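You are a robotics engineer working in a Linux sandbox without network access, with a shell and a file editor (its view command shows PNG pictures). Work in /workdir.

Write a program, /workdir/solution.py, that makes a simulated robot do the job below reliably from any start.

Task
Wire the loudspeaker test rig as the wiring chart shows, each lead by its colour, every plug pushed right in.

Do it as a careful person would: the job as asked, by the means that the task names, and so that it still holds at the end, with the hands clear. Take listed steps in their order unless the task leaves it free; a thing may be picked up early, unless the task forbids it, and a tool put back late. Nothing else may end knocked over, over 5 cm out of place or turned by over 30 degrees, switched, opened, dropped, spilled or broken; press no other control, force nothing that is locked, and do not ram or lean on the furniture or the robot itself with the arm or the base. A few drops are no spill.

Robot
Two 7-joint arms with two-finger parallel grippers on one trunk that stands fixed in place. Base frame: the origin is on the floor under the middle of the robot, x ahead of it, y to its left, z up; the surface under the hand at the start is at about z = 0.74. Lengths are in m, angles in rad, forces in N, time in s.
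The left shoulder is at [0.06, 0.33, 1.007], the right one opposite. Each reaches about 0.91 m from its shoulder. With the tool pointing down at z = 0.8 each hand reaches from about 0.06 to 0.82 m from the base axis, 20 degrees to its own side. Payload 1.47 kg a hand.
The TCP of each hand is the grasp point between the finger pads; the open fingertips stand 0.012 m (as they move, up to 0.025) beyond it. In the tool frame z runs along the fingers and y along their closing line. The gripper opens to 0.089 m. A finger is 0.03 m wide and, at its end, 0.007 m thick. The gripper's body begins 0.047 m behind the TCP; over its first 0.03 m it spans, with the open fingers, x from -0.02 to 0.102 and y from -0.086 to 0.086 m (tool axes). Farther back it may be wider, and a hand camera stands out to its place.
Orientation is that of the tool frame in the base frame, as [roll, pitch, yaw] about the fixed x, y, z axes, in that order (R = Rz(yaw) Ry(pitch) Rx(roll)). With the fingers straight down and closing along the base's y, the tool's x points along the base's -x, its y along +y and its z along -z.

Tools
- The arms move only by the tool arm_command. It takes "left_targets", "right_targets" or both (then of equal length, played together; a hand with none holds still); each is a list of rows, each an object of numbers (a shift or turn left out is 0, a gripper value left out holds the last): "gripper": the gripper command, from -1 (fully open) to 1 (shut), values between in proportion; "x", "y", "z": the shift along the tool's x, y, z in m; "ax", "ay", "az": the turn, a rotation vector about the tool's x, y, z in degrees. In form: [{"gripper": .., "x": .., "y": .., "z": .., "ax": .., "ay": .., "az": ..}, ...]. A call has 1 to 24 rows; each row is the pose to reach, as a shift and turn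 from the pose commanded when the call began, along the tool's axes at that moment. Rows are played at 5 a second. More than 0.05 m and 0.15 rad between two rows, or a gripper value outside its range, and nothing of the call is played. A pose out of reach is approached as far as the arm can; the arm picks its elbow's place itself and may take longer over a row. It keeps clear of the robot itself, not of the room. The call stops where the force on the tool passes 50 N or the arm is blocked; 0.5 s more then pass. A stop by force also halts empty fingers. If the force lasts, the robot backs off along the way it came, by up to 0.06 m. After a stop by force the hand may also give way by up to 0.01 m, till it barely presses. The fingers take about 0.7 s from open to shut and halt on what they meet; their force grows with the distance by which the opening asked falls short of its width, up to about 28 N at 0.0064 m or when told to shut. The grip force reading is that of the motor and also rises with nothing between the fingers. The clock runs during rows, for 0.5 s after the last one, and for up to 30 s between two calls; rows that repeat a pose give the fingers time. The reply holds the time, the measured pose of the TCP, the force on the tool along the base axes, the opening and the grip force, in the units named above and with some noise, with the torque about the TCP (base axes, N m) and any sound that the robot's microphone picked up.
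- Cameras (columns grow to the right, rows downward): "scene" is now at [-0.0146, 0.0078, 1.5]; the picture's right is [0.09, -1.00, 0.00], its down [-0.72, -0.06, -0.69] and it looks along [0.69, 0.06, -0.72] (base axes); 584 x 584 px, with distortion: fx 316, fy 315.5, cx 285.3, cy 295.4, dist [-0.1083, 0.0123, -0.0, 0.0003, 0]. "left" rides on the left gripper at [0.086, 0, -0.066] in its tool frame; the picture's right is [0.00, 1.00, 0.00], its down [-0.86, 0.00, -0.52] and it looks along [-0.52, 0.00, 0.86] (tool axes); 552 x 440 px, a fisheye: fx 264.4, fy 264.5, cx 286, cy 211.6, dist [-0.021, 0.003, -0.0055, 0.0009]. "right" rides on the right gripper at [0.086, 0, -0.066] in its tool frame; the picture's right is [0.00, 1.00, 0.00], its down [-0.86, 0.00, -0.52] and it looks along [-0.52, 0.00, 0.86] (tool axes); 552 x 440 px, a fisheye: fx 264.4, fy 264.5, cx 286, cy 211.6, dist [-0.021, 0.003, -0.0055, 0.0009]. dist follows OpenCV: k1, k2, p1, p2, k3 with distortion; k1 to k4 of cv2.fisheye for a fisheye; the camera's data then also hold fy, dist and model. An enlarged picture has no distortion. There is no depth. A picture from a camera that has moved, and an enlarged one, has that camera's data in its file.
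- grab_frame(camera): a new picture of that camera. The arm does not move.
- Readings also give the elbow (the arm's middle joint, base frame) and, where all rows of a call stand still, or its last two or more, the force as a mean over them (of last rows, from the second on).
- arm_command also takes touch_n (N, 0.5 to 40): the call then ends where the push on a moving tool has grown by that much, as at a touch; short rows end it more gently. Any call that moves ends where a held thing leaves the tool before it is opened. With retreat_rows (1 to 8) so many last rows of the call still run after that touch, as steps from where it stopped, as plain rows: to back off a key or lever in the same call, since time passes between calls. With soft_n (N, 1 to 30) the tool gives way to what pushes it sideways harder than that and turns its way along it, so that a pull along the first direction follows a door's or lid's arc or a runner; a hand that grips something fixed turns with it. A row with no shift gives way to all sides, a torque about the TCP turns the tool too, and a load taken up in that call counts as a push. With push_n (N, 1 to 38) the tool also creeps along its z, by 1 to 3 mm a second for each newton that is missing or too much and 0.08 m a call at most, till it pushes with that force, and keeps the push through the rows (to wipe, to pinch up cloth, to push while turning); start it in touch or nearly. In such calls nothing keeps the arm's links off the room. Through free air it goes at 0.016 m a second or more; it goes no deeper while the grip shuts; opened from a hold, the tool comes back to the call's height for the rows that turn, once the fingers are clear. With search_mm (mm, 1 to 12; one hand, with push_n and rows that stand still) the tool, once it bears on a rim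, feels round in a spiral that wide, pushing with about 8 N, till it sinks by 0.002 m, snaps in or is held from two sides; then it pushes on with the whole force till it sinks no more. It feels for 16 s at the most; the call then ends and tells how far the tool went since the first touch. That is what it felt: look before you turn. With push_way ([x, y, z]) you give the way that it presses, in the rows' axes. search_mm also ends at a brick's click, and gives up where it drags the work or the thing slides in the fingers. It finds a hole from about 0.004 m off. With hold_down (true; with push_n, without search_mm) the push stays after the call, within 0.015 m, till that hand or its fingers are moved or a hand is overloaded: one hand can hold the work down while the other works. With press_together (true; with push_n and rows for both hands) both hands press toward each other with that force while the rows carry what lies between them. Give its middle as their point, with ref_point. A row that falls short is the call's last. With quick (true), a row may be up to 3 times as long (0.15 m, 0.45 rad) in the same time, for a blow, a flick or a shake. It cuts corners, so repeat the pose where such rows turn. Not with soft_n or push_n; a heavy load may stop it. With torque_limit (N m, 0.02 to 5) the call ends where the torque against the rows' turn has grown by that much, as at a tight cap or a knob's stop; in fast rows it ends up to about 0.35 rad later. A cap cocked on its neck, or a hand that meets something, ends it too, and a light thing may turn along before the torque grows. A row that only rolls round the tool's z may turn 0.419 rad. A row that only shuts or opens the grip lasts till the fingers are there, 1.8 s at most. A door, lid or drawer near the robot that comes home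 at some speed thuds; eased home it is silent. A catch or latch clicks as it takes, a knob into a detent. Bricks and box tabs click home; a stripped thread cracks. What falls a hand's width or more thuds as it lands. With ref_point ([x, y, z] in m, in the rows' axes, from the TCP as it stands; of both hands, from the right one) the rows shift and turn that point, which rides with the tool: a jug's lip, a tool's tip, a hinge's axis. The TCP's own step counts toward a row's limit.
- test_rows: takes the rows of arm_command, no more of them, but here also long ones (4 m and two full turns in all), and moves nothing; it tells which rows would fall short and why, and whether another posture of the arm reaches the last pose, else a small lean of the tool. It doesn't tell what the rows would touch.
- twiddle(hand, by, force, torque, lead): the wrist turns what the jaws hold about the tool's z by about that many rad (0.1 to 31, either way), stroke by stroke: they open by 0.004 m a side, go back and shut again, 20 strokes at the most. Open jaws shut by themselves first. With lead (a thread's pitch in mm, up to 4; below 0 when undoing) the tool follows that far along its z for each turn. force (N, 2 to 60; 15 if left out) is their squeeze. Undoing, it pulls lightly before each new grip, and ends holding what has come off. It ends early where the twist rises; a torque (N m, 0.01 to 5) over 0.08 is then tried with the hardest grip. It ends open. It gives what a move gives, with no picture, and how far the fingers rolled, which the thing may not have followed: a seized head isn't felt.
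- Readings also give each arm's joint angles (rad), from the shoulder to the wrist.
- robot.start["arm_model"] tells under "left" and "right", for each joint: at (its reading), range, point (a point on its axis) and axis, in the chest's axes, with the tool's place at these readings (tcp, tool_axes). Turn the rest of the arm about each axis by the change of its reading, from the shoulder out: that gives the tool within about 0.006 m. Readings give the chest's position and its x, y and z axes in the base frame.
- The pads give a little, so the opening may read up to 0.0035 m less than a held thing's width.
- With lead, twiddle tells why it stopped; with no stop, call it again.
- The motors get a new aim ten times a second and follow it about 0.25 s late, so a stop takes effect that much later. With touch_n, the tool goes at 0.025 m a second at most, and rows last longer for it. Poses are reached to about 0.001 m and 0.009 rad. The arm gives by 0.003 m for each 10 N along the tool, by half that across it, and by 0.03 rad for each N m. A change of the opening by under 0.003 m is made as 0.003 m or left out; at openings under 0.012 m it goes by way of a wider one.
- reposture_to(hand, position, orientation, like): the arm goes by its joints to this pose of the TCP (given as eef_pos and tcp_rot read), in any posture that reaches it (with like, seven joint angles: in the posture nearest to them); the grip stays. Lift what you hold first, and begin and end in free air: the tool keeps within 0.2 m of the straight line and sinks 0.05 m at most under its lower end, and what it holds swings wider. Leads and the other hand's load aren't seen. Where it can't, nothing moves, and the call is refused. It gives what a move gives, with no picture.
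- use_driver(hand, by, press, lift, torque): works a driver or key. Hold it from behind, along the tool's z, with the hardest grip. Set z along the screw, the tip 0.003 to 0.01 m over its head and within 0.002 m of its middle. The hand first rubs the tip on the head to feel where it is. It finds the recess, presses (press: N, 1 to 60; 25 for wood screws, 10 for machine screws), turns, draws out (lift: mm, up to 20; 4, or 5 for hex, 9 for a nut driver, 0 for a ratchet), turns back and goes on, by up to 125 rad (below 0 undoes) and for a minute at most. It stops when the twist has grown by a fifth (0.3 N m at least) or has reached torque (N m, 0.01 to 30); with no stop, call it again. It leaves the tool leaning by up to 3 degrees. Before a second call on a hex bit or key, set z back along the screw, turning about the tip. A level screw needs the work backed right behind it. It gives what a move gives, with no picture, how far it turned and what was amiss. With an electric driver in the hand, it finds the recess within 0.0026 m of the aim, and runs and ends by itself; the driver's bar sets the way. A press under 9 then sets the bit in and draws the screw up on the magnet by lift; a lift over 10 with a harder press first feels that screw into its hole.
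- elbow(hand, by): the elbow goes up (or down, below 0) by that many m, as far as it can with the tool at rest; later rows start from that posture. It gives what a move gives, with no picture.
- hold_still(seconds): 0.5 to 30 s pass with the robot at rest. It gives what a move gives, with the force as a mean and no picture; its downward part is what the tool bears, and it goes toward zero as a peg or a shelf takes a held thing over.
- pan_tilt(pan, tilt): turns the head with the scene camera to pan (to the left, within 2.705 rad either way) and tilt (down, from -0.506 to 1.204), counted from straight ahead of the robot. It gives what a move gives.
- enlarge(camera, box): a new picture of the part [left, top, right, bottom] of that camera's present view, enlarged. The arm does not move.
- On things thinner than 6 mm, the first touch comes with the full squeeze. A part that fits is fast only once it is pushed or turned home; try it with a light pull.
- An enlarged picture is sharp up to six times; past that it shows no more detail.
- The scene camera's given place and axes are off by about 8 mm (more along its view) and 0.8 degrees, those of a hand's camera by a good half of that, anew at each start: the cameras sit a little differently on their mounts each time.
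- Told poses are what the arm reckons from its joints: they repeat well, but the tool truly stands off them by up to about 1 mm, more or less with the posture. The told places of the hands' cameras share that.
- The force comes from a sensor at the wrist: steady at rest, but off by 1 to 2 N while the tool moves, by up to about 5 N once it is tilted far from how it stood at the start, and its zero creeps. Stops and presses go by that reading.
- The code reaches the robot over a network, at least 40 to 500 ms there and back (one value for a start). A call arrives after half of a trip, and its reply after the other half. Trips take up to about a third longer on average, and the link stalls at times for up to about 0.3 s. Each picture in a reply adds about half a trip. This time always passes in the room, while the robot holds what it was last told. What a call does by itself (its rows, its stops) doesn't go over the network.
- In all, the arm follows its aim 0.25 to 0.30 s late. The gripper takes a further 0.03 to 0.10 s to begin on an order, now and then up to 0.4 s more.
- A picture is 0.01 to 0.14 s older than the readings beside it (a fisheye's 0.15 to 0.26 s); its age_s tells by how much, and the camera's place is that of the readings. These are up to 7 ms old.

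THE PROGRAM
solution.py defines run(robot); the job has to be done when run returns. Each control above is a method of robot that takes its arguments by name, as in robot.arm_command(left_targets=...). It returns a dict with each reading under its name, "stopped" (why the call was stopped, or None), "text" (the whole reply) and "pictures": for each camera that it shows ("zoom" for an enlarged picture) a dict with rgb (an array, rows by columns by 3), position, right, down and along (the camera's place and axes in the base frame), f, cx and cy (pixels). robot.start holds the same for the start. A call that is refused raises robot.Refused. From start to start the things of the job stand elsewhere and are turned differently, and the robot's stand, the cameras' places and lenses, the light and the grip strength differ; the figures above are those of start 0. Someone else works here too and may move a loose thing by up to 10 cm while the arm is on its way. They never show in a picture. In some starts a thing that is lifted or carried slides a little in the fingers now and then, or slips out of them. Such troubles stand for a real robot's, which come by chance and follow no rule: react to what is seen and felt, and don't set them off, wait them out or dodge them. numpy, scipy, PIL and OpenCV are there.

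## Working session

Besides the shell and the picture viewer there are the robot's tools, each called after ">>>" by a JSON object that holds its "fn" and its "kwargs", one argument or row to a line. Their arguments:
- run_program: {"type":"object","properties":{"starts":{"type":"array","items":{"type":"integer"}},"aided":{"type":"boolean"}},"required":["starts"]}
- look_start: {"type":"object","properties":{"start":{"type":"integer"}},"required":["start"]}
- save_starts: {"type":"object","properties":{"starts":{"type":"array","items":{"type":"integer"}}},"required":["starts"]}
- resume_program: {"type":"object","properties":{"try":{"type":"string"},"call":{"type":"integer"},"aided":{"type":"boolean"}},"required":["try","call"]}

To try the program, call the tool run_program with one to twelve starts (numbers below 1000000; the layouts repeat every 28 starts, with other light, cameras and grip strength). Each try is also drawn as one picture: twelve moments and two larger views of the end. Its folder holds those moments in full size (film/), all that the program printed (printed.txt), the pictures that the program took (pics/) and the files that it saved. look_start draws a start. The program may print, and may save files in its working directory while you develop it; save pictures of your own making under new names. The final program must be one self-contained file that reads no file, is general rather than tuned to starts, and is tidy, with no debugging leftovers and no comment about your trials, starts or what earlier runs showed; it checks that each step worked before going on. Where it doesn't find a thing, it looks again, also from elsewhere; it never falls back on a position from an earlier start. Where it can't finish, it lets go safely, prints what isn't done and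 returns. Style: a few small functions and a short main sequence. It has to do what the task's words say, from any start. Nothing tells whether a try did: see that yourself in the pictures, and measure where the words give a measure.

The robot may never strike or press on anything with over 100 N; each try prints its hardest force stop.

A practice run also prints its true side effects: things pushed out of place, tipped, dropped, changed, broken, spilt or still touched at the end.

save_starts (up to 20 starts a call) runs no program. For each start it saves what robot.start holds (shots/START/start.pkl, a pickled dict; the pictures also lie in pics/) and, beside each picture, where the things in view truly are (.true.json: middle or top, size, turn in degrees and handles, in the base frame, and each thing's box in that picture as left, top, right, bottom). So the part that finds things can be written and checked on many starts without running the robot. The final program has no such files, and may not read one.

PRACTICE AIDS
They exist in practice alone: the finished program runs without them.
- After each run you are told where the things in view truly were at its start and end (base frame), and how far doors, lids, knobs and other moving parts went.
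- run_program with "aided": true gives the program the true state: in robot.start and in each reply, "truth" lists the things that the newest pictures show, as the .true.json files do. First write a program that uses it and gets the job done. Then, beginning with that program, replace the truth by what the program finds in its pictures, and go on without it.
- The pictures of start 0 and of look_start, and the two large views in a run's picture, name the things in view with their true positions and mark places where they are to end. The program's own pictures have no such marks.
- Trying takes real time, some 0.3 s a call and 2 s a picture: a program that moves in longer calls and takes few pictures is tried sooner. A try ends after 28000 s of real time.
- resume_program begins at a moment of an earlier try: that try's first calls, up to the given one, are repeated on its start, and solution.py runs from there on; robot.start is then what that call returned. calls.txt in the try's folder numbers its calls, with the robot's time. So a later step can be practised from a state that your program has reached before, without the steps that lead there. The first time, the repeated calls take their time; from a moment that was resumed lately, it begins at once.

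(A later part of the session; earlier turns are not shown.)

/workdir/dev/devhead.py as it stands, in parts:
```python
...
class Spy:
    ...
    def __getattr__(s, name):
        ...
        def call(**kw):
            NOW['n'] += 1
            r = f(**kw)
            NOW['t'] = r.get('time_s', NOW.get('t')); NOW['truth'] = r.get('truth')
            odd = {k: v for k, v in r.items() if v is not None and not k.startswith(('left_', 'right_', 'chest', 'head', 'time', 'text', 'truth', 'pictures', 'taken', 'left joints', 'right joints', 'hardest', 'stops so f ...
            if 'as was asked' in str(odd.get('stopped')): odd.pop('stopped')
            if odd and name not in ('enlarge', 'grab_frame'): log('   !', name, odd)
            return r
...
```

```bash
cd /workdir; grep -vE "move|plan|swing|adjust" runs/011_start3/log.txt | cut -c1-200 | head -120; tail -12 runs/011_start10/log.txt | cut -c1-260
```

```text
[16.1 #7 c6] row 0.8560250864680662 [-0.006 -0.018  0.     0.002]
[53.9 #24 c15] chart [0.12 0.01 0.72 0.63 0.67 0.75 0.82 0.79 0.75 0.7  0.04 0.02] [0.024 0.355 0.192 0.192]
[58.6 #27 c16] chart [0.79 0.36 0.74 0.63 0.7  0.74 0.82 0.78 0.75 0.22 0.56 0.61] [0.022 0.358 0.192 0.192]
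[58.6 #27 c16] {'green': [1, 5], 'white': [0, 2], 'yellow': [3, 9], 'purple': [4, 6], 'red': [8, 11], 'blue': [7, 10]}
[58.6 #30 c17]   found green [(0.86, [-0.031, 0.1, -0.038], -180), (0.83, [0.381, 0.108, -0.038], 0)]
[58.6 #30 c17] >> green plug 0 socket 5 heading -15 0.3
[69.6 #36 c18]    ! arm_command {'stopped in row 6 (left hand)': "the force on the tool changed by as much as was asked; the commanded pose now lies on the row's line, as far along as the tool got"}
[69.6 #36 c18]   down True high -0.3 lowest 0.8 [0.1 0.1 0.6]
[71.9 #38 c18]   gripped 0.0119 28.0 [ 0.4 -0.3 -0.1]
[84.2 #46 c18]    ! arm_command {'stopped in row 6 (left hand)': "the force on the tool changed by as much as was asked; the commanded pose now lies on the row's line, as far along as the tool got"}
[84.2 #46 c18]   enter True depth 4.2 [ 0.3 -0.3  0.1] off [-0.117   0.2075 -4.213 ]
[86.4 #47 c18]    ! arm_command {'stopped in row 7 (left hand)': "the force on the tool changed by as much as was asked; the commanded pose now lies on the row's line, as far along as the tool got"}
[86.4 #47 c18]   push True depth 8.6 [-0.3  0.1  0.1] None
[88.0 #48 c18]   push False depth 8.8 [-4.3  4.3 18. ] None
[92.6 #53 c19]   seating green 5 5.2 0.7
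[96.2 #57 c19]   found green [(0.92, [0.401, 0.105, -0.038], -11)]
[96.2 #57 c19] >> green plug 0 socket 1 heading -30 0.3
[106.6 #63 c20]    ! arm_command {'stopped in row 6 (left hand)': "the force on the tool changed by as much as was asked; the commanded pose now lies on the row's line, as far along as the tool got"}
[106.6 #63 c20]   down True high -0.3 lowest 0.8 [0.4 0.1 1. ]
[109.0 #65 c20]   gripped 0.0116 28.0 [0.2 0.2 0.3]
[119.8 #71 c20]   enter False depth 4.8 [-0.2  1.5  6.5] off [-0.0319 -0.0315 -4.7526]
[121.6 #72 c20]    ! arm_command {'stopped in row 6 (left hand)': "the force on the tool changed by as much as was asked; the commanded pose now lies on the row's line, as far along as the tool got"}
[121.6 #72 c20]   push True depth 10.3 [-0.5 -0.4 -2.2] None
[123.0 #73 c20]   push False depth 10.6 [-1.7  3.5 19.3] None
[127.7 #78 c21]   seating green 1 4.0 0.67
[131.3 #82 c21]   found white [(0.96, [0.429, 0.146, -0.038], 0), (0.96, [0.021, 0.127, -0.038], -169)]
[131.3 #82 c22] >> white plug 1 socket 2 heading -15 -0.5
[142.6 #88 c23]    ! arm_command {'stopped in row 6 (left hand)': "the force on the tool changed by as much as was asked; the commanded pose now lies on the row's line, as far along as the tool got"}
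[142.6 #88 c23]   down True high -0.1 lowest 0.8 [-0.1 -0.3  1.1]
[144.4 #90 c23]   gripped 0.0119 27.9 [ 0.3 -0.4  0.1]
[156.5 #96 c23]   enter False depth 5.5 [-0.7  1.   3.6] off [-0.2167 -0.3455 -5.5085]
[158.6 #97 c23]    ! arm_command {'stopped in row 7 (left hand)': "the force on the tool changed by as much as was asked; the commanded pose now lies on the row's line, as far along as the tool got"}
[158.6 #97 c23]   push True depth 11.5 [ 0.5 -1.6  0.4] None
[160.0 #98 c23]   push False depth 11.5 [-2.8  1.6 16.3] None
[164.4 #103 c23]   seating white 2 3.8 0.28
[167.8 #107 c24]   found white [(1.0, [0.344, 0.129, -0.038], 22)]
[167.8 #107 c24] >> white plug 0 socket 0 heading -15 0.3
[177.8 #113 c25]    ! arm_command {'stopped in row 6 (left hand)': "the force on the tool changed by as much as was asked; the commanded pose now lies on the row's line, as far along as the tool got"}
[177.8 #113 c25]   down True high -0.2 lowest 0.8 [-0.2  0.   0.5]
[180.2 #115 c25]   gripped 0.0119 27.7 [-0.1 -0.1  0.3]
[190.6 #121 c26]   enter False depth 6.9 [-0.3  0.1  3.2] off [ 0.2618  0.0543 -6.9185]
[192.4 #122 c26]    ! arm_command {'heard': 'snap'}
[192.4 #122 c26]   push False depth 15.6 [-1.1  1.  10. ] snap
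[196.8 #127 c26]   seating white 0 -0.6 0.34
[200.2 #131 c26]   found red [(0.98, [0.045, 0.178, -0.038], -180), (0.97, [0.457, 0.178, -0.038], 0)]
[203.4 #132 c27] >> red plug 1 socket 8 heading 15 -0.5
[212.3 #138 c28]    ! arm_command {'stopped in row 6 (left hand)': "the force on the tool changed by as much as was asked; the commanded pose now lies on the row's line, as far along as the tool got"}
[212.3 #138 c28]   down True high -0.3 lowest 0.8 [-0.4  0.   0.4]
[214.4 #140 c28]   gripped 0.014 27.6 [ 0.  -0.3 -0.1]
[226.5 #148 c28]   enter False depth 7.6 [0.2 0.1 0.3] off [-0.3626 -0.0697 -7.5643]
[229.9 #149 c28]   push False depth 28.3 [-2.3  2.   9.2] None
[231.2 #150 c28]    ! arm_command {'heard': 'snap'}
[231.2 #150 c28]   push False depth 31.4 [-3.   3.1 12.9] snap
[235.8 #155 c28]   seating red 8 -0.8 0.63
[239.3 #159 c29]   found red [(0.96, [0.099, 0.164, -0.038], 124)]
[241.7 #160 c29] >> red plug 0 socket 11 heading 15 -0.5
[248.9 #166 c30]   down False high -0.4 lowest 4.2 [ 0.  -0.6 -0.2]
[250.3 #167 c30]   gripped 0.014 28.0 [ 0.1 -0.6 -0.1]
[259.5 #172 c30]   enter False depth 7.2 [ 0.1 -0.1  0.6] off [-0.4251  0.0726 -7.1607]
[262.8 #173 c30]    ! arm_command {'stopped in row 14 (left hand)': "the force on the tool changed by as much as was asked; the commanded pose now lies on the row's line, as far along as the tool got"
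[262.8 #173 c30]   push True depth 20.6 [ 0.8 -0.5  0.4] None
[264.9 #174 c30]   push False depth 21.0 [-9.3  4.7 16.7] None
[269.0 #179 c30]   seating red 11 10.0 0.71
[272.6 #183 c31]   found yellow [(0.96, [0.433, 0.206, -0.038], 0), (0.94, [0.019, 0.208, -0.038], -180)]
[272.6 #183 c31] >> yellow plug 1 socket 3 heading -15 -0.5
[282.9 #189 c32]    ! arm_command {'stopped in row 6 (left hand)': "the force on the tool changed by as much as was asked; the commanded pose now lies on the row's line, as far along as the tool got"}
[282.9 #189 c32]   down True high -0.3 lowest 0.8 [ 0.1 -0.4  0.5]
[285.3 #191 c32]   gripped 0.0119 27.9 [ 0.2 -0.4 -0.4]
[298.3 #199 c32]    ! arm_command {'stopped in row 5 (left hand)': "the force on the tool changed by as much as was asked; the commanded pose now lies on the row's line, as far along as the tool got"}
[298.3 #199 c32]   enter True depth -1.7 [ 0.1 -0.2  0. ] off [-0.5644 -0.3253  1.6733]
[303.6 #205 c32]   enter False depth 5.1 [0.2 1.2 4.5] off [ 0.1732  0.1992 -5.0603]
[305.4 #206 c32]    ! arm_command {'stopped in row 6 (left hand)': "the force on the tool changed by as much as was asked; the commanded pose now lies on the row's line, as far along as the tool got"}
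[305.4 #206 c32]   push True depth 8.1 [-0.6  0.8  0.7] None
[307.0 #207 c32]   push False depth 10.3 [-3.8  3.8 16.1] None
[311.7 #212 c33]   seating yellow 3 3.6 0.68
[315.1 #216 c33]   found yellow [(0.96, [0.337, 0.17, -0.038], 34)]
[315.1 #216 c33] >> yellow plug 0 socket 9 heading 15 -0.5
[324.1 #222 c34]    ! arm_command {'stopped in row 6 (left hand)': "the force on the tool changed by as much as was asked; the commanded pose now lies on the row's line, as far along as the tool got"}
[324.1 #222 c34]   down True high -0.1 lowest 0.8 [ 0.3 -0.2  0.4]
[326.5 #224 c34]   gripped 0.0119 27.4 [ 0.5 -0.5  0. ]
[337.1 #231 c34]    ! arm_command {'stopped in row 6 (left hand)': "the force on the tool changed by as much as was asked; the commanded pose now lies on the row's line, as far along as the tool got"}
[337.1 #231 c34]   enter True depth 0.5 [-0.7  0.   0.6] off [ 0.7032 -0.4727 -0.4571]
[342.5 #237 c35]    ! arm_command {'stopped in row 6 (left hand)': "the force on the tool changed by as much as was asked; the commanded pose now lies on the row's line, as far along as the tool got"}
[342.5 #237 c35]   enter True depth -0.3 [ 0.  -0.3  0.1] off [ 0.5562 -0.9595  0.2697]
[348.3 #243 c35]    ! arm_command {'stopped in row 6 (left hand)': "the force on the tool changed by as much as was asked; the commanded pose now lies on the row's line, as far along as the tool got"}
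[348.3 #243 c35]   enter True depth 3.4 [-0.1 -0.3  1.1] off [-0.1796  0.0393 -3.4027]
[350.7 #244 c35]    ! arm_command {'stopped in row 8 (left hand)': "the force on the tool changed by as much as was asked; the commanded pose now lies on the row's line, as far along as the tool got"}
[350.7 #244 c35]   push True depth 7.2 [-0.2 -0.6  0.5] None
[352.6 #245 c35]   push False depth 7.3 [-8.3  3.6 16.1] None
[357.3 #250 c35]   seating yellow 9 6.2 0.79
[360.7 #254 c35]   found blue [(0.98, [0.043, 0.238, -0.038], -180), (0.96, [0.459, 0.238, -0.038], 0)]
[360.7 #254 c36] >> blue plug 0 socket 7 heading 15 -0.5
[371.0 #260 c37]    ! arm_command {'stopped in row 6 (left hand)': "the force on the tool changed by as much as was asked; the commanded pose now lies on the row's line, as far along as the tool got"}
[371.0 #260 c37]   down True high -0.2 lowest 0.8 [ 0.3 -0.1  0.1]
[372.8 #262 c37]   gripped 0.014 27.6 [ 0.4 -0.1  0.1]
[384.1 #268 c37]   enter False depth 7.1 [0.1 0.2 0.4] off [ 0.1418  0.5448 -7.0784]
[386.7 #269 c37]    ! arm_command {'stopped in row 10 (left hand)': "the force on the tool changed by as much as was asked; the commanded pose now lies on the row's line, as far along as the tool got"
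[386.7 #269 c37]   push True depth 14.9 [-0.4  0.9  0.6] None
[389.1 #270 c37]    ! arm_command {'stopped in row 9 (left hand)': "the force on the tool changed by as much as was asked; the commanded pose now lies on the row's line, as far along as the tool got"}
[389.1 #270 c37]   push True depth 17.0 [-0.3  0.7 -3.3] None
[394.1 #275 c37]   seating blue 7 13.8 0.78
[397.5 #279 c38]   found blue [(0.97, [0.416, 0.218, -0.038], 101)]
[397.5 #279 c38] >> blue plug 0 socket 10 heading 15 0.3
[406.4 #285 c39]    ! arm_command {'stopped in row 6 (left hand)': "the force on the tool changed by as much as was asked; the commanded pose now lies on the row's line, as far along as the tool got"}
[406.4 #285 c39]   down True high 0.0 lowest 0.8 [ 0.3 -0.5  0.2]
[408.2 #287 c39]   gripped 0.014 28.3 [ 0.2 -0.7 -0.2]
[418.4 #294 c39]   enter False depth 6.8 [2.1 0.1 0.1] off [-0.2368  0.5144 -6.7915]
[421.8 #295 c39]   push False depth 26.6 [-2.9  3.2 10.5] None
[423.2 #296 c39]    ! arm_command {'heard': 'snap'}
[423.2 #296 c39]   push False depth 30.5 [-6.   4.8 15.4] snap
[427.8 #301 c39]   seating blue 10 0.4 0.55
[431.2 #305 c40]   found purple [(0.97, [0.025, 0.268, -0.038], -180), (0.96, [0.437, 0.268, -0.038], 0)]
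[431.2 #305 c40] >> purple plug 0 socket 6 heading -15 -0.5
[441.5 #311 c41]    ! arm_command {'stopped in row 6 (left hand)': "the force on the tool changed by as much as was asked; the commanded pose now lies on the row's line, as far along as the tool got"}
[441.5 #311 c41]   down True high -0.2 lowest 0.8 [0.6 0.  0.5]
[443.3 #313 c41]   gripped 0.0119 28.6 [ 0.9 -0.4 -0.6]
[455.6 #319 c41]    ! arm_command {'stopped in row 6 (left hand)': "the force on the tool changed by as much as was asked; the commanded pose now lies on the row's line, as far along as the tool got"}
[455.6 #319 c41]   enter True depth 4.0 [ 0.2 -0.4  0.7] off [ 0.4132 -0.1604 -3.968 ]
[457.9 #320 c41]   push False depth 8.7 [-2.4  2.1 15.1] None
[459.5 #321 c41]    ! arm_command {'heard': 'snap', 'stopped in row 5 (left hand)': "the force on the tool changed by as much as was asked; the commanded pose now lies on the row's line, as far along 
[104.4 #61 c20]   located 0.63 [451.473  133.7791   4.2846] head 34 dip 4 moved [-1.1676 -0.0005 -3.7154]
[106.7 #62 c20]    move left 3 off [-0.3261  0.0849  0.2847] q [-0.07  0.9   0.46  1.36 -0.7   0.89 -1.92] elbow [0.32 0.32 1.15]
[108.5 #63 c20]   down False high -0.2 lowest 0.8 [-0.2  0.3  2.6]
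[109.9 #64 c20]   gripped 0.012 27.8 [-0.9  1.6  3.5]
[114.6 #65 c20]    ! arm_command {'the left forearm leant on something, up to 42 N': ''}
[114.6 #65 c20]    move left 20 off [ 0.301  -1.3081 -0.4647] q [-0.99  0.76  1.03  2.33  0.58  1.16 -2.41] elbow [0.22 0.49 1.2 ]
[115.6 #66 c20]    ! arm_command {'stopped': 'stopped in row 2 (left hand): the arm was blocked; the commanded pose is now the measured one', 'the left forearm leant on something, up to 49 N': '', 'stopped in row 2 (left hand)': 'the arm was blocked; the comma
[115.6 #66 c20]    move left 3 off [18.514  27.0737 14.2538] q [-0.98  0.76  1.03  2.33  0.58  1.14 -2.41] elbow [0.22 0.49 1.2 ]
[115.6 #66 c20] TROUBLE the left arm did not get there
[116.4 #67 c20]    ! arm_command {'stopped': 'stopped in row 1 (left hand): the arm was blocked (forearm on something outside); the commanded pose is now the measured one', 'the left forearm leant on something, up to 52 N': '', 'stopped in row 1 (left hand)': 
[117.3 #68 c20]    ! arm_command {'stopped': 'stopped in row 2 (left hand): the arm was blocked; the commanded pose is now the measured one', 'the left forearm leant on something, up to 49 N': '', 'stopped in row 2 (left hand)': 'the arm was blocked; the comma
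[117.3 #68 c20]    move left 3 off [  0.2  -0.1 -58.2] q [-0.99  0.76  1.04  2.34  0.59  1.14 -2.41] elbow [0.22 0.49 1.2 ]
```

View /workdir/runs/011_start3/film.png

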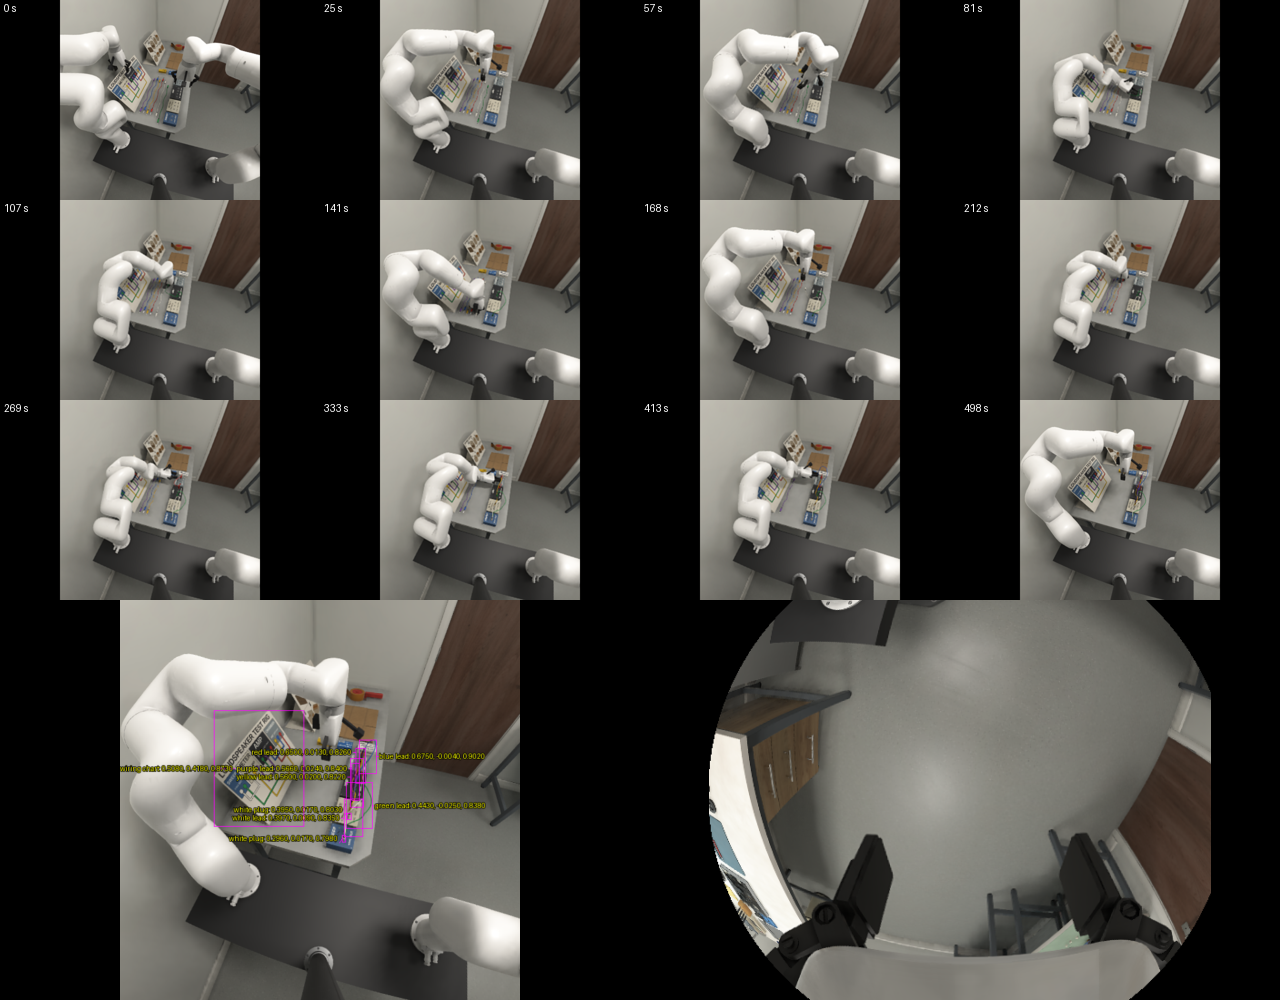

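```bash
cd /workdir && sed -i "s/if 'as was asked' in str(odd.get('stopped')): odd.pop('stopped')/odd = {k: str(v)[:90] for k, v in odd.items() if 'as was asked' not in str(v) and k != 'heard' or k == 'heard' and v != 'snap'}/" dev/devhead.py; f() { grep -vE " move | swing |adjust|as much as|'heard': 'snap'" $1 | cut -c1-${2:-170}; }; f runs/011_start3/log.txt | grep -E "aim|located|>>" | head -40; echo; f runs/011_start5/log.txt | grep -vE "plan|gripped|down" | head -50; echo; grep -E "plan|>>| move " runs/011_start10/log.txt | tail -14 | cut -c1-220
```

```text
[58.6 #30 c17] >> green plug 0 socket 5 heading -15 0.3
[65.4 #34 c18]   located 0.69 [-31.2285 100.4125   5.4136] head -179 dip 0 moved [-0.2294  0.412  -2.5864]
[79.5 #42 c18]   aim 0.7 [-18.3413  -0.6099  25.3611] lean 13.6 moved [-0.3274 -0.6099 -2.2123] ring 0.82 [-0.0357  0.455   0.    ] [ 0.5  0.7 -0.6]
[80.8 #44 c18]   aim 0.7 [-17.6909  -0.5872  25.1558] lean 14.2 moved [ 0.6505  0.0227 -0.2053] ring 0.83 [0.1018 0.0047 0.    ] [ 0.7  0.6 -0.7]
[96.2 #57 c19] >> green plug 0 socket 1 heading -30 0.3
[102.3 #61 c20]   located 0.63 [399.6673 106.0504   7.4125] head -7 dip 1 moved [-1.0654  0.7793 -0.5875]
[116.7 #69 c20]   aim 0.64 [-18.8535  -0.2156  27.1277] lean 11.2 moved [-0.2915 -0.2156 -0.7289] ring 0.76 [-0.1987  0.6065  0.    ] [ 0.5  0.5 -0.9]
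[131.3 #82 c22] >> white plug 1 socket 2 heading -15 -0.5
[137.7 #86 c23]   located 0.69 [ 19.8224 129.7149   5.3106] head -177 dip 2 moved [-1.452   2.4429 -2.6894]
[153.3 #94 c23]   aim 0.49 [-20.2562  -0.4887  27.8797] lean 12.2 moved [-1.5459 -0.4887  0.4769] ring 0.88 [-0.0711  0.3979  0.    ] [ 0.6  0.8 -0.6]
[167.8 #107 c24] >> white plug 0 socket 0 heading -15 0.3
[173.1 #111 c25]   located 0.66 [347.2994 129.0689   6.4444] head 16 dip 1 moved [ 3.3657 -0.2812 -1.5556]
[187.5 #119 c26]   aim 0.5 [-17.7146  -0.5104  27.5454] lean 12.7 moved [ 0.3356 -0.5104 -0.3143] ring 0.88 [-0.1757  0.7063  0.    ] [ 0.9  0.5 -1. ]
[203.4 #132 c27] >> red plug 1 socket 8 heading 15 -0.5
[208.2 #136 c28]   located 0.66 [458.4086 178.1664   3.8447] head 0 dip -2 moved [ 1.4082  0.1695 -4.1553]
[221.9 #144 c28]   aim 0.76 [-16.6443  -0.9139  26.1151] lean 11.2 moved [ 1.8142 -0.9139 -0.6418] ring 0.68 [-0.3818  0.1251  0.    ] [ 0.2  1.1 -0.6]
[223.3 #146 c28]   aim 0.78 [-16.1598  -0.7706  26.156 ] lean 11.0 moved [0.4845 0.1433 0.0409] ring 0.61 [-0.308  -0.2828  0.    ] [ 0.4  0.9 -0.3]
[241.7 #160 c29] >> red plug 0 socket 11 heading 15 -0.5
[244.9 #164 c30]   located 0.67 [ 99.8721 162.9303   5.893 ] head 128 dip 7 moved [ 0.6517 -0.7088 -2.107 ]
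[256.4 #170 c30]   aim 0.69 [-18.774   -0.7122  24.9578] lean 12.3 moved [ 0.1903 -0.7122 -0.4989] ring 0.63 [-0.08   -0.4544  0.    ] [ 0.4  1.4 -0.7]
[272.6 #183 c31] >> yellow plug 1 socket 3 heading -15 -0.5
[278.6 #187 c32]   located 0.73 [ 21.7539 208.0947   5.3723] head -180 dip -1 moved [ 2.7537  0.1007 -2.6277]
[294.2 #195 c32]   aim 0.66 [-17.2896  -1.0431  25.0871] lean 11.8 moved [ 1.7182 -1.0431 -2.822 ] ring 0.69 [0.0136 0.0455 0.    ] [ 0.7  0.7 -0.9]
[295.5 #197 c32]   aim 0.69 [-17.1094  -0.6024  24.6698] lean 12.0 moved [ 0.1801  0.4407 -0.4173] ring 0.29 None [ 0.8  0.8 -1. ]
[300.5 #203 c32]   aim 0.69 [-17.5235  -0.5548  24.4753] lean 11.1 moved [-0.4141  0.0476 -0.1945] ring 0.38 None [ 0.8  0.7 -1.1]
[315.1 #216 c33] >> yellow plug 0 socket 9 heading 15 -0.5
[320.0 #220 c34]   located 0.67 [336.3976 169.1571   6.9905] head 34 dip -1 moved [-0.2416 -0.6214 -1.0095]
[332.6 #227 c34]   aim 0.66 [-17.1722  -0.9943  25.8179] lean 12.8 moved [ 1.2266 -0.9943 -2.0011] ring 0.77 [-0.0594  0.0066  0.    ] [ 0.4  1.4 -0.5]
[333.9 #229 c34]   aim 0.67 [-17.1652  -0.7174  25.8086] lean 12.9 moved [ 0.007   0.2769 -0.0094] ring 0.66 [-0.3413 -0.1667  0.    ] [ 0.8  1.5 -0.6]
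[339.3 #235 c35]   aim 0.74 [-17.2703  -0.7343  25.4122] lean 10.2 moved [-0.1051 -0.0169 -0.3964] ring 0.7 [-0.3275 -0.2385  0.    ] [ 0.9  1.2 -0.7]
[344.7 #241 c35]   aim 0.76 [-17.215   -0.4175  25.1132] lean 9.0 moved [ 0.0553  0.3167 -0.299 ] ring 0.76 [-0.2807 -0.6125  0.    ] [ 0.5  1.2 -1. ]
[360.7 #254 c36] >> blue plug 0 socket 7 heading 15 -0.5
[366.7 #258 c37]   located 0.68 [ 46.9197 238.305    7.6149] head 180 dip 0 moved [ 3.919   0.3137 -0.3851]
[380.9 #266 c37]   aim 0.69 [-19.5246  -0.8894  26.2341] lean 10.3 moved [-0.5017 -0.8894 -0.5782] ring 0.25 None [ 0.5  1.2 -0.6]
[397.5 #279 c38] >> blue plug 0 socket 10 heading 15 0.3
[402.1 #283 c39]   located 0.69 [418.0782 217.6503   5.0543] head 96 dip -1 moved [ 1.8097 -0.0768 -2.9457]
[413.9 #290 c39]   aim 0.67 [-16.3683  -0.8613  25.4566] lean 11.9 moved [ 2.4401 -0.8613 -1.277 ] ring 0.63 [-0.4937 -0.1189  0.    ] [ 0.9  0.9 -0.8]
[415.2 #292 c39]   aim 0.69 [-16.5576  -0.7922  25.6777] lean 11.6 moved [-0.1893  0.0691  0.2211] ring 0.59 [-0.3066 -0.5119  0.    ] [ 0.9  1.1 -0.8]
[431.2 #305 c40] >> purple plug 0 socket 6 heading -15 -0.5
[437.2 #309 c41]   located 0.67 [ 25.9919 269.6221   5.509 ] head -180 dip 0 moved [ 0.9883  1.6243 -2.491 ]

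[13.6 #6 c6] row 0.8579964463934701 [ 0.004  0.006  0.012 -0.006]
[59.7 #23 c16] chart [0.08 0.07 0.75 0.62 0.7  0.73 0.78 0.78 0.75 0.71 0.54 0.17] [0.02  0.364 0.186 0.194]
[65.5 #26 c17] chart [0.81 0.26 0.76 0.58 0.68 0.73 0.79 0.78 0.75 0.65 0.54 0.35] [0.02  0.364 0.186 0.194]
[65.5 #26 c17] {'green': [1, 5], 'white': [0, 2], 'yellow': [3, 9], 'purple': [4, 6], 'red': [8, 11], 'blue': [7, 10]}
[65.5 #29 c17]   found green [(0.84, [0.107, 0.11, -0.038], -180), (0.8, [0.517, 0.118, -0.038], 0)]
[65.5 #29 c18] >> green plug 1 socket 1 heading -15 0.3
[75.0 #33 c18]   located 0.64 [516.1717 119.2896   6.5047] head 1 dip 0 moved [-0.8285  1.2895 -1.4953]
[92.4 #41 c19]   aim 0.59 [-16.591    0.2973  24.9589] lean 12.4 moved [ 1.6927  0.2973 -2.7215] ring 0.35 None [ 2.5  0.  -0.8]
[94.5 #43 c19]   aim 0.62 [-15.7946  -0.0108  24.1143] lean 12.7 moved [ 0.7964 -0.3081 -0.8446] ring 0.37 None [ 2.4 -0.1 -0.9]
[98.4 #45 c19]   enter True depth -2.9 [0.  0.  0.1] off [ 1.1605 -0.5006  2.9156]
[101.8 #49 c19]   aim 0.61 [-15.3113   0.087   24.0192] lean 12.2 moved [ 0.4832  0.0978 -0.0951] ring 0.36 None [ 2.5 -0.1 -0.8]
[105.6 #51 c19]   enter True depth -3.1 [0.1 0.5 0.3] off [-0.1344  0.1186  3.1317]
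[108.9 #55 c19]   aim 0.59 [-15.4823   0.1286  23.7131] lean 12.1 moved [-0.1709  0.0416 -0.3061] ring 0.34 None [ 2.5 -0.2 -1. ]
[112.7 #57 c19]   enter True depth -2.9 [-0.1  0.5  0.1] off [-0.3157  0.2882  2.9267]
[116.1 #61 c19]   aim 0.63 [-15.2117   0.1194  23.5503] lean 12.1 moved [ 0.2706 -0.0092 -0.1629] ring 0.36 None [ 2.4 -0.2 -1.2]
[120.0 #63 c20]   enter True depth -3.7 [ 0.1 -0.1  0.2] off [ 0.2267 -0.7163  3.685 ]
[121.9 #65 c20] TROUBLE the green plug did not enter its socket
[130.5 #72 c20]   found green [(0.89, [0.049, 0.115, -0.038], 169)]
[130.5 #72 c20] >> green plug 0 socket 1 heading -30 0.3
[138.9 #76 c21]   located 0.7 [ 51.0549 113.676    5.1362] head 174 dip 3 moved [ 1.786  -1.055  -2.8638]
[150.8 #81 c21]    ! arm_command {'heard': 'thud'}
[156.1 #84 c22]   aim 0.55 [-16.1279   0.3019  25.7368] lean 16.5 moved [ 2.3989  0.3019 -1.5051] ring 0.66 [0.0983 0.1492 0.    ] [ 1.4  0.3 -0.9]
[158.3 #86 c22]   aim 0.6 [-15.2665   0.6412  24.6454] lean 15.3 moved [ 0.8614  0.3394 -1.0915] ring 0.41 None [ 1.4  0.  -0.9]
[162.2 #88 c22]   enter True depth -2.0 [0.  0.1 0.4] off [-0.1575  0.4044  2.0445]
[165.7 #92 c22]   aim 0.6 [-15.1068   0.5642  23.9049] lean 14.1 moved [ 0.1596 -0.0771 -0.7405] ring 0.31 None [ 1.1  0.1 -1.2]
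[169.6 #94 c22]   enter True depth -2.5 [0.3 0.4 1. ] off [0.2279 0.1149 2.4565]
[172.9 #98 c22]   aim 0.56 [-14.873    0.5763  24.308 ] lean 15.6 moved [0.2338 0.0122 0.4031] ring 0.27 None [ 1.8  0.2 -1.1]
[176.8 #100 c22]   enter True depth -2.7 [0.4 0.5 0.7] off [-0.2816  0.3252  2.7374]
[180.1 #104 c22]   aim 0.61 [-14.8224   0.1607  23.8212] lean 14.5 moved [ 0.0506 -0.4156 -0.4868] ring 0.32 None [ 1.3  0.2 -1.3]
[183.9 #106 c22]   enter True depth -2.8 [0.3 0.6 0.7] off [ 0.515  -0.4162  2.7802]
[186.0 #108 c22] TROUBLE the green plug did not enter its socket
[187.1 #109 c22]    ! arm_command {'heard': 'thud'}
[188.6 #110 c22]    ! arm_command {'heard': 'thud'}
[194.1 #115 c23]   found green []
[194.1 #115 c23] TROUBLE no green plug was found
[203.1 #122 c24]   found white [(1.0, [-0.025, 0.132, -0.038], -180), (1.0, [0.385, 0.148, -0.038], 0)]
[203.1 #122 c24] >> white plug 0 socket 2 heading -15 -0.5
[212.2 #126 c25]   located 0.69 [-24.0967 132.0777   5.962 ] head -178 dip 2 moved [ 0.9033  0.0779 -2.038 ]
[231.1 #134 c26]   aim 0.58 [-9.6849  0.2732 34.1851] lean 38.3 moved [8.0909 0.2732 6.9942] ring 0.34 None [ 2.3  0.  -0.9]
[233.9 #136 c26]   aim 0.51 [-6.7629  0.1748 29.2194] lean 34.8 moved [ 2.922  -0.0984 -4.9656] ring 0.25 None [ 2.  -0.3 -1. ]
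[236.0 #138 c26]   aim 0.59 [-4.5625  0.2492 29.4538] lean 37.8 moved [2.2004 0.0744 0.2344] ring 0.23 None [ 2.1 -0.4 -0.7]
[238.1 #140 c26]   aim 0.53 [-5.247   0.2887 28.3355] lean 36.0 moved [-0.6845  0.0396 -1.1182] ring 0.24 None [ 2.2 -0.3 -1.1]
[242.2 #142 c26]   enter True depth -5.1 [ 2.4  0.3 -7.4] off [-0.5642 -4.6078  5.1379]
[245.6 #146 c26]   aim 0.48 [-0.4666  0.0356 27.5254] lean 41.4 moved [ 4.7804 -0.2532 -0.8101] ring 0.2 None [ 2.  -0.5 -0.7]
[247.8 #148 c27]   aim 0.5 [-0.3823  0.4439 27.1472] lean 41.6 moved [ 0.0843  0.4084 -0.3783] ring 0.22 None [ 1.9 -0.4 -1.1]
[251.6 #150 c27]   enter True depth -6.7 [ 2.  -0.9 -6.2] off [ 0.8854 -0.0854  6.6616]
[255.1 #154 c27]   aim 0.5 [ 0.7099  0.2978 27.6039] lean 42.4 moved [ 1.0922 -0.1461  0.4568] ring 0.21 None [ 1.7 -0.5 -0.9]
[259.1 #156 c27]   enter True depth -4.0 [ 1.1 -1.  -4.3] off [ 0.5175 -1.2004  4.0055]
[262.5 #160 c27]   aim 0.51 [-0.1012  0.175  29.5885] lean 39.9 moved [-0.8111 -0.1228  1.9846] ring 0.22 None [ 1.8 -0.2 -1. ]
[264.7 #162 c27]   aim 0.52 [-0.4437 -0.0945 29.9333] lean 39.8 moved [-0.3425 -0.2695  0.3448] ring 0.22 None [ 2.1 -0.5 -0.9]

[77.7 #40 c18]    move left 13 off [ 0.3165 -0.0386 -0.0513] q [-0.48 -0.2   0.89  2.56  0.48  0.64 -1.16] elbow [0.06 0.28 1.3 ]
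[80.9 #41 c18]    move left 13 off [-0.4321  0.3284  0.1353] q [-0.61  0.84  0.69  1.83  0.83  1.24 -2.36] elbow [0.28 0.44 1.17]
[82.2 #42 c18]    move left 3 off [ 0.3015 -0.4138 -0.3263] q [-0.56  0.87  0.71  1.86  0.86  1.16 -2.39] elbow [0.29 0.43 1.16]
[83.6 #44 c18]    move left 2 off [-0.7011 -0.0862  0.1484] q [-0.55  0.9   0.7   1.84  0.84  1.16 -2.4 ] elbow [0.29 0.43 1.16]
[93.6 #50 c18]    move left 4 off [-0.9065  0.1654 -0.4647] q [-0.6   0.9   0.66  1.8   0.79  1.24 -2.38] elbow [0.29 0.45 1.16]
[97.9 #53 c19]    move left 13 off [-0.5743  1.1694 -0.0689] q [-0.32 -0.01  0.61  1.91  0.    1.24 -1.27] elbow [0.11 0.31 1.3 ]
[97.9 #56 c19]   plan 0.86 3 of 16 [ 0.0019 -0.0008  0.3001  1.8986  0.0002  1.2438 -1.2678] [0.  0.  0.  0.  0.  0.  0.  0.1 0.  0.  0.  0.  0.  0.  0.  0.  0.2 0.  0.  0.  0.  0.  0.  0.  0.1 0. ]
[100.3 #57 c19] >> green plug 0 socket 1 heading -30 0.3
[102.8 #58 c19]    move left 9 off [-0.9396  0.1215 -1.6153] q [-0.24  0.63  0.55  1.58 -0.61  0.92 -2.01] elbow [0.27 0.35 1.22]
[104.4 #60 c19]    move left 3 off [-0.0454 -0.2383  0.1847] q [-0.09  0.82  0.5   1.34 -0.65  0.99 -1.95] elbow [0.31 0.33 1.17]
[106.7 #62 c20]    move left 3 off [-0.3261  0.0849  0.2847] q [-0.07  0.9   0.46  1.36 -0.7   0.89 -1.92] elbow [0.32 0.32 1.15]
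[114.6 #65 c20]    move left 20 off [ 0.301  -1.3081 -0.4647] q [-0.99  0.76  1.03  2.33  0.58  1.16 -2.41] elbow [0.22 0.49 1.2 ]
[115.6 #66 c20]    move left 3 off [18.514  27.0737 14.2538] q [-0.98  0.76  1.03  2.33  0.58  1.14 -2.41] elbow [0.22 0.49 1.2 ]
[117.3 #68 c20]    move left 3 off [  0.2  -0.1 -58.2] q [-0.99  0.76  1.04  2.34  0.59  1.14 -2.41] elbow [0.22 0.49 1.2 ]
```

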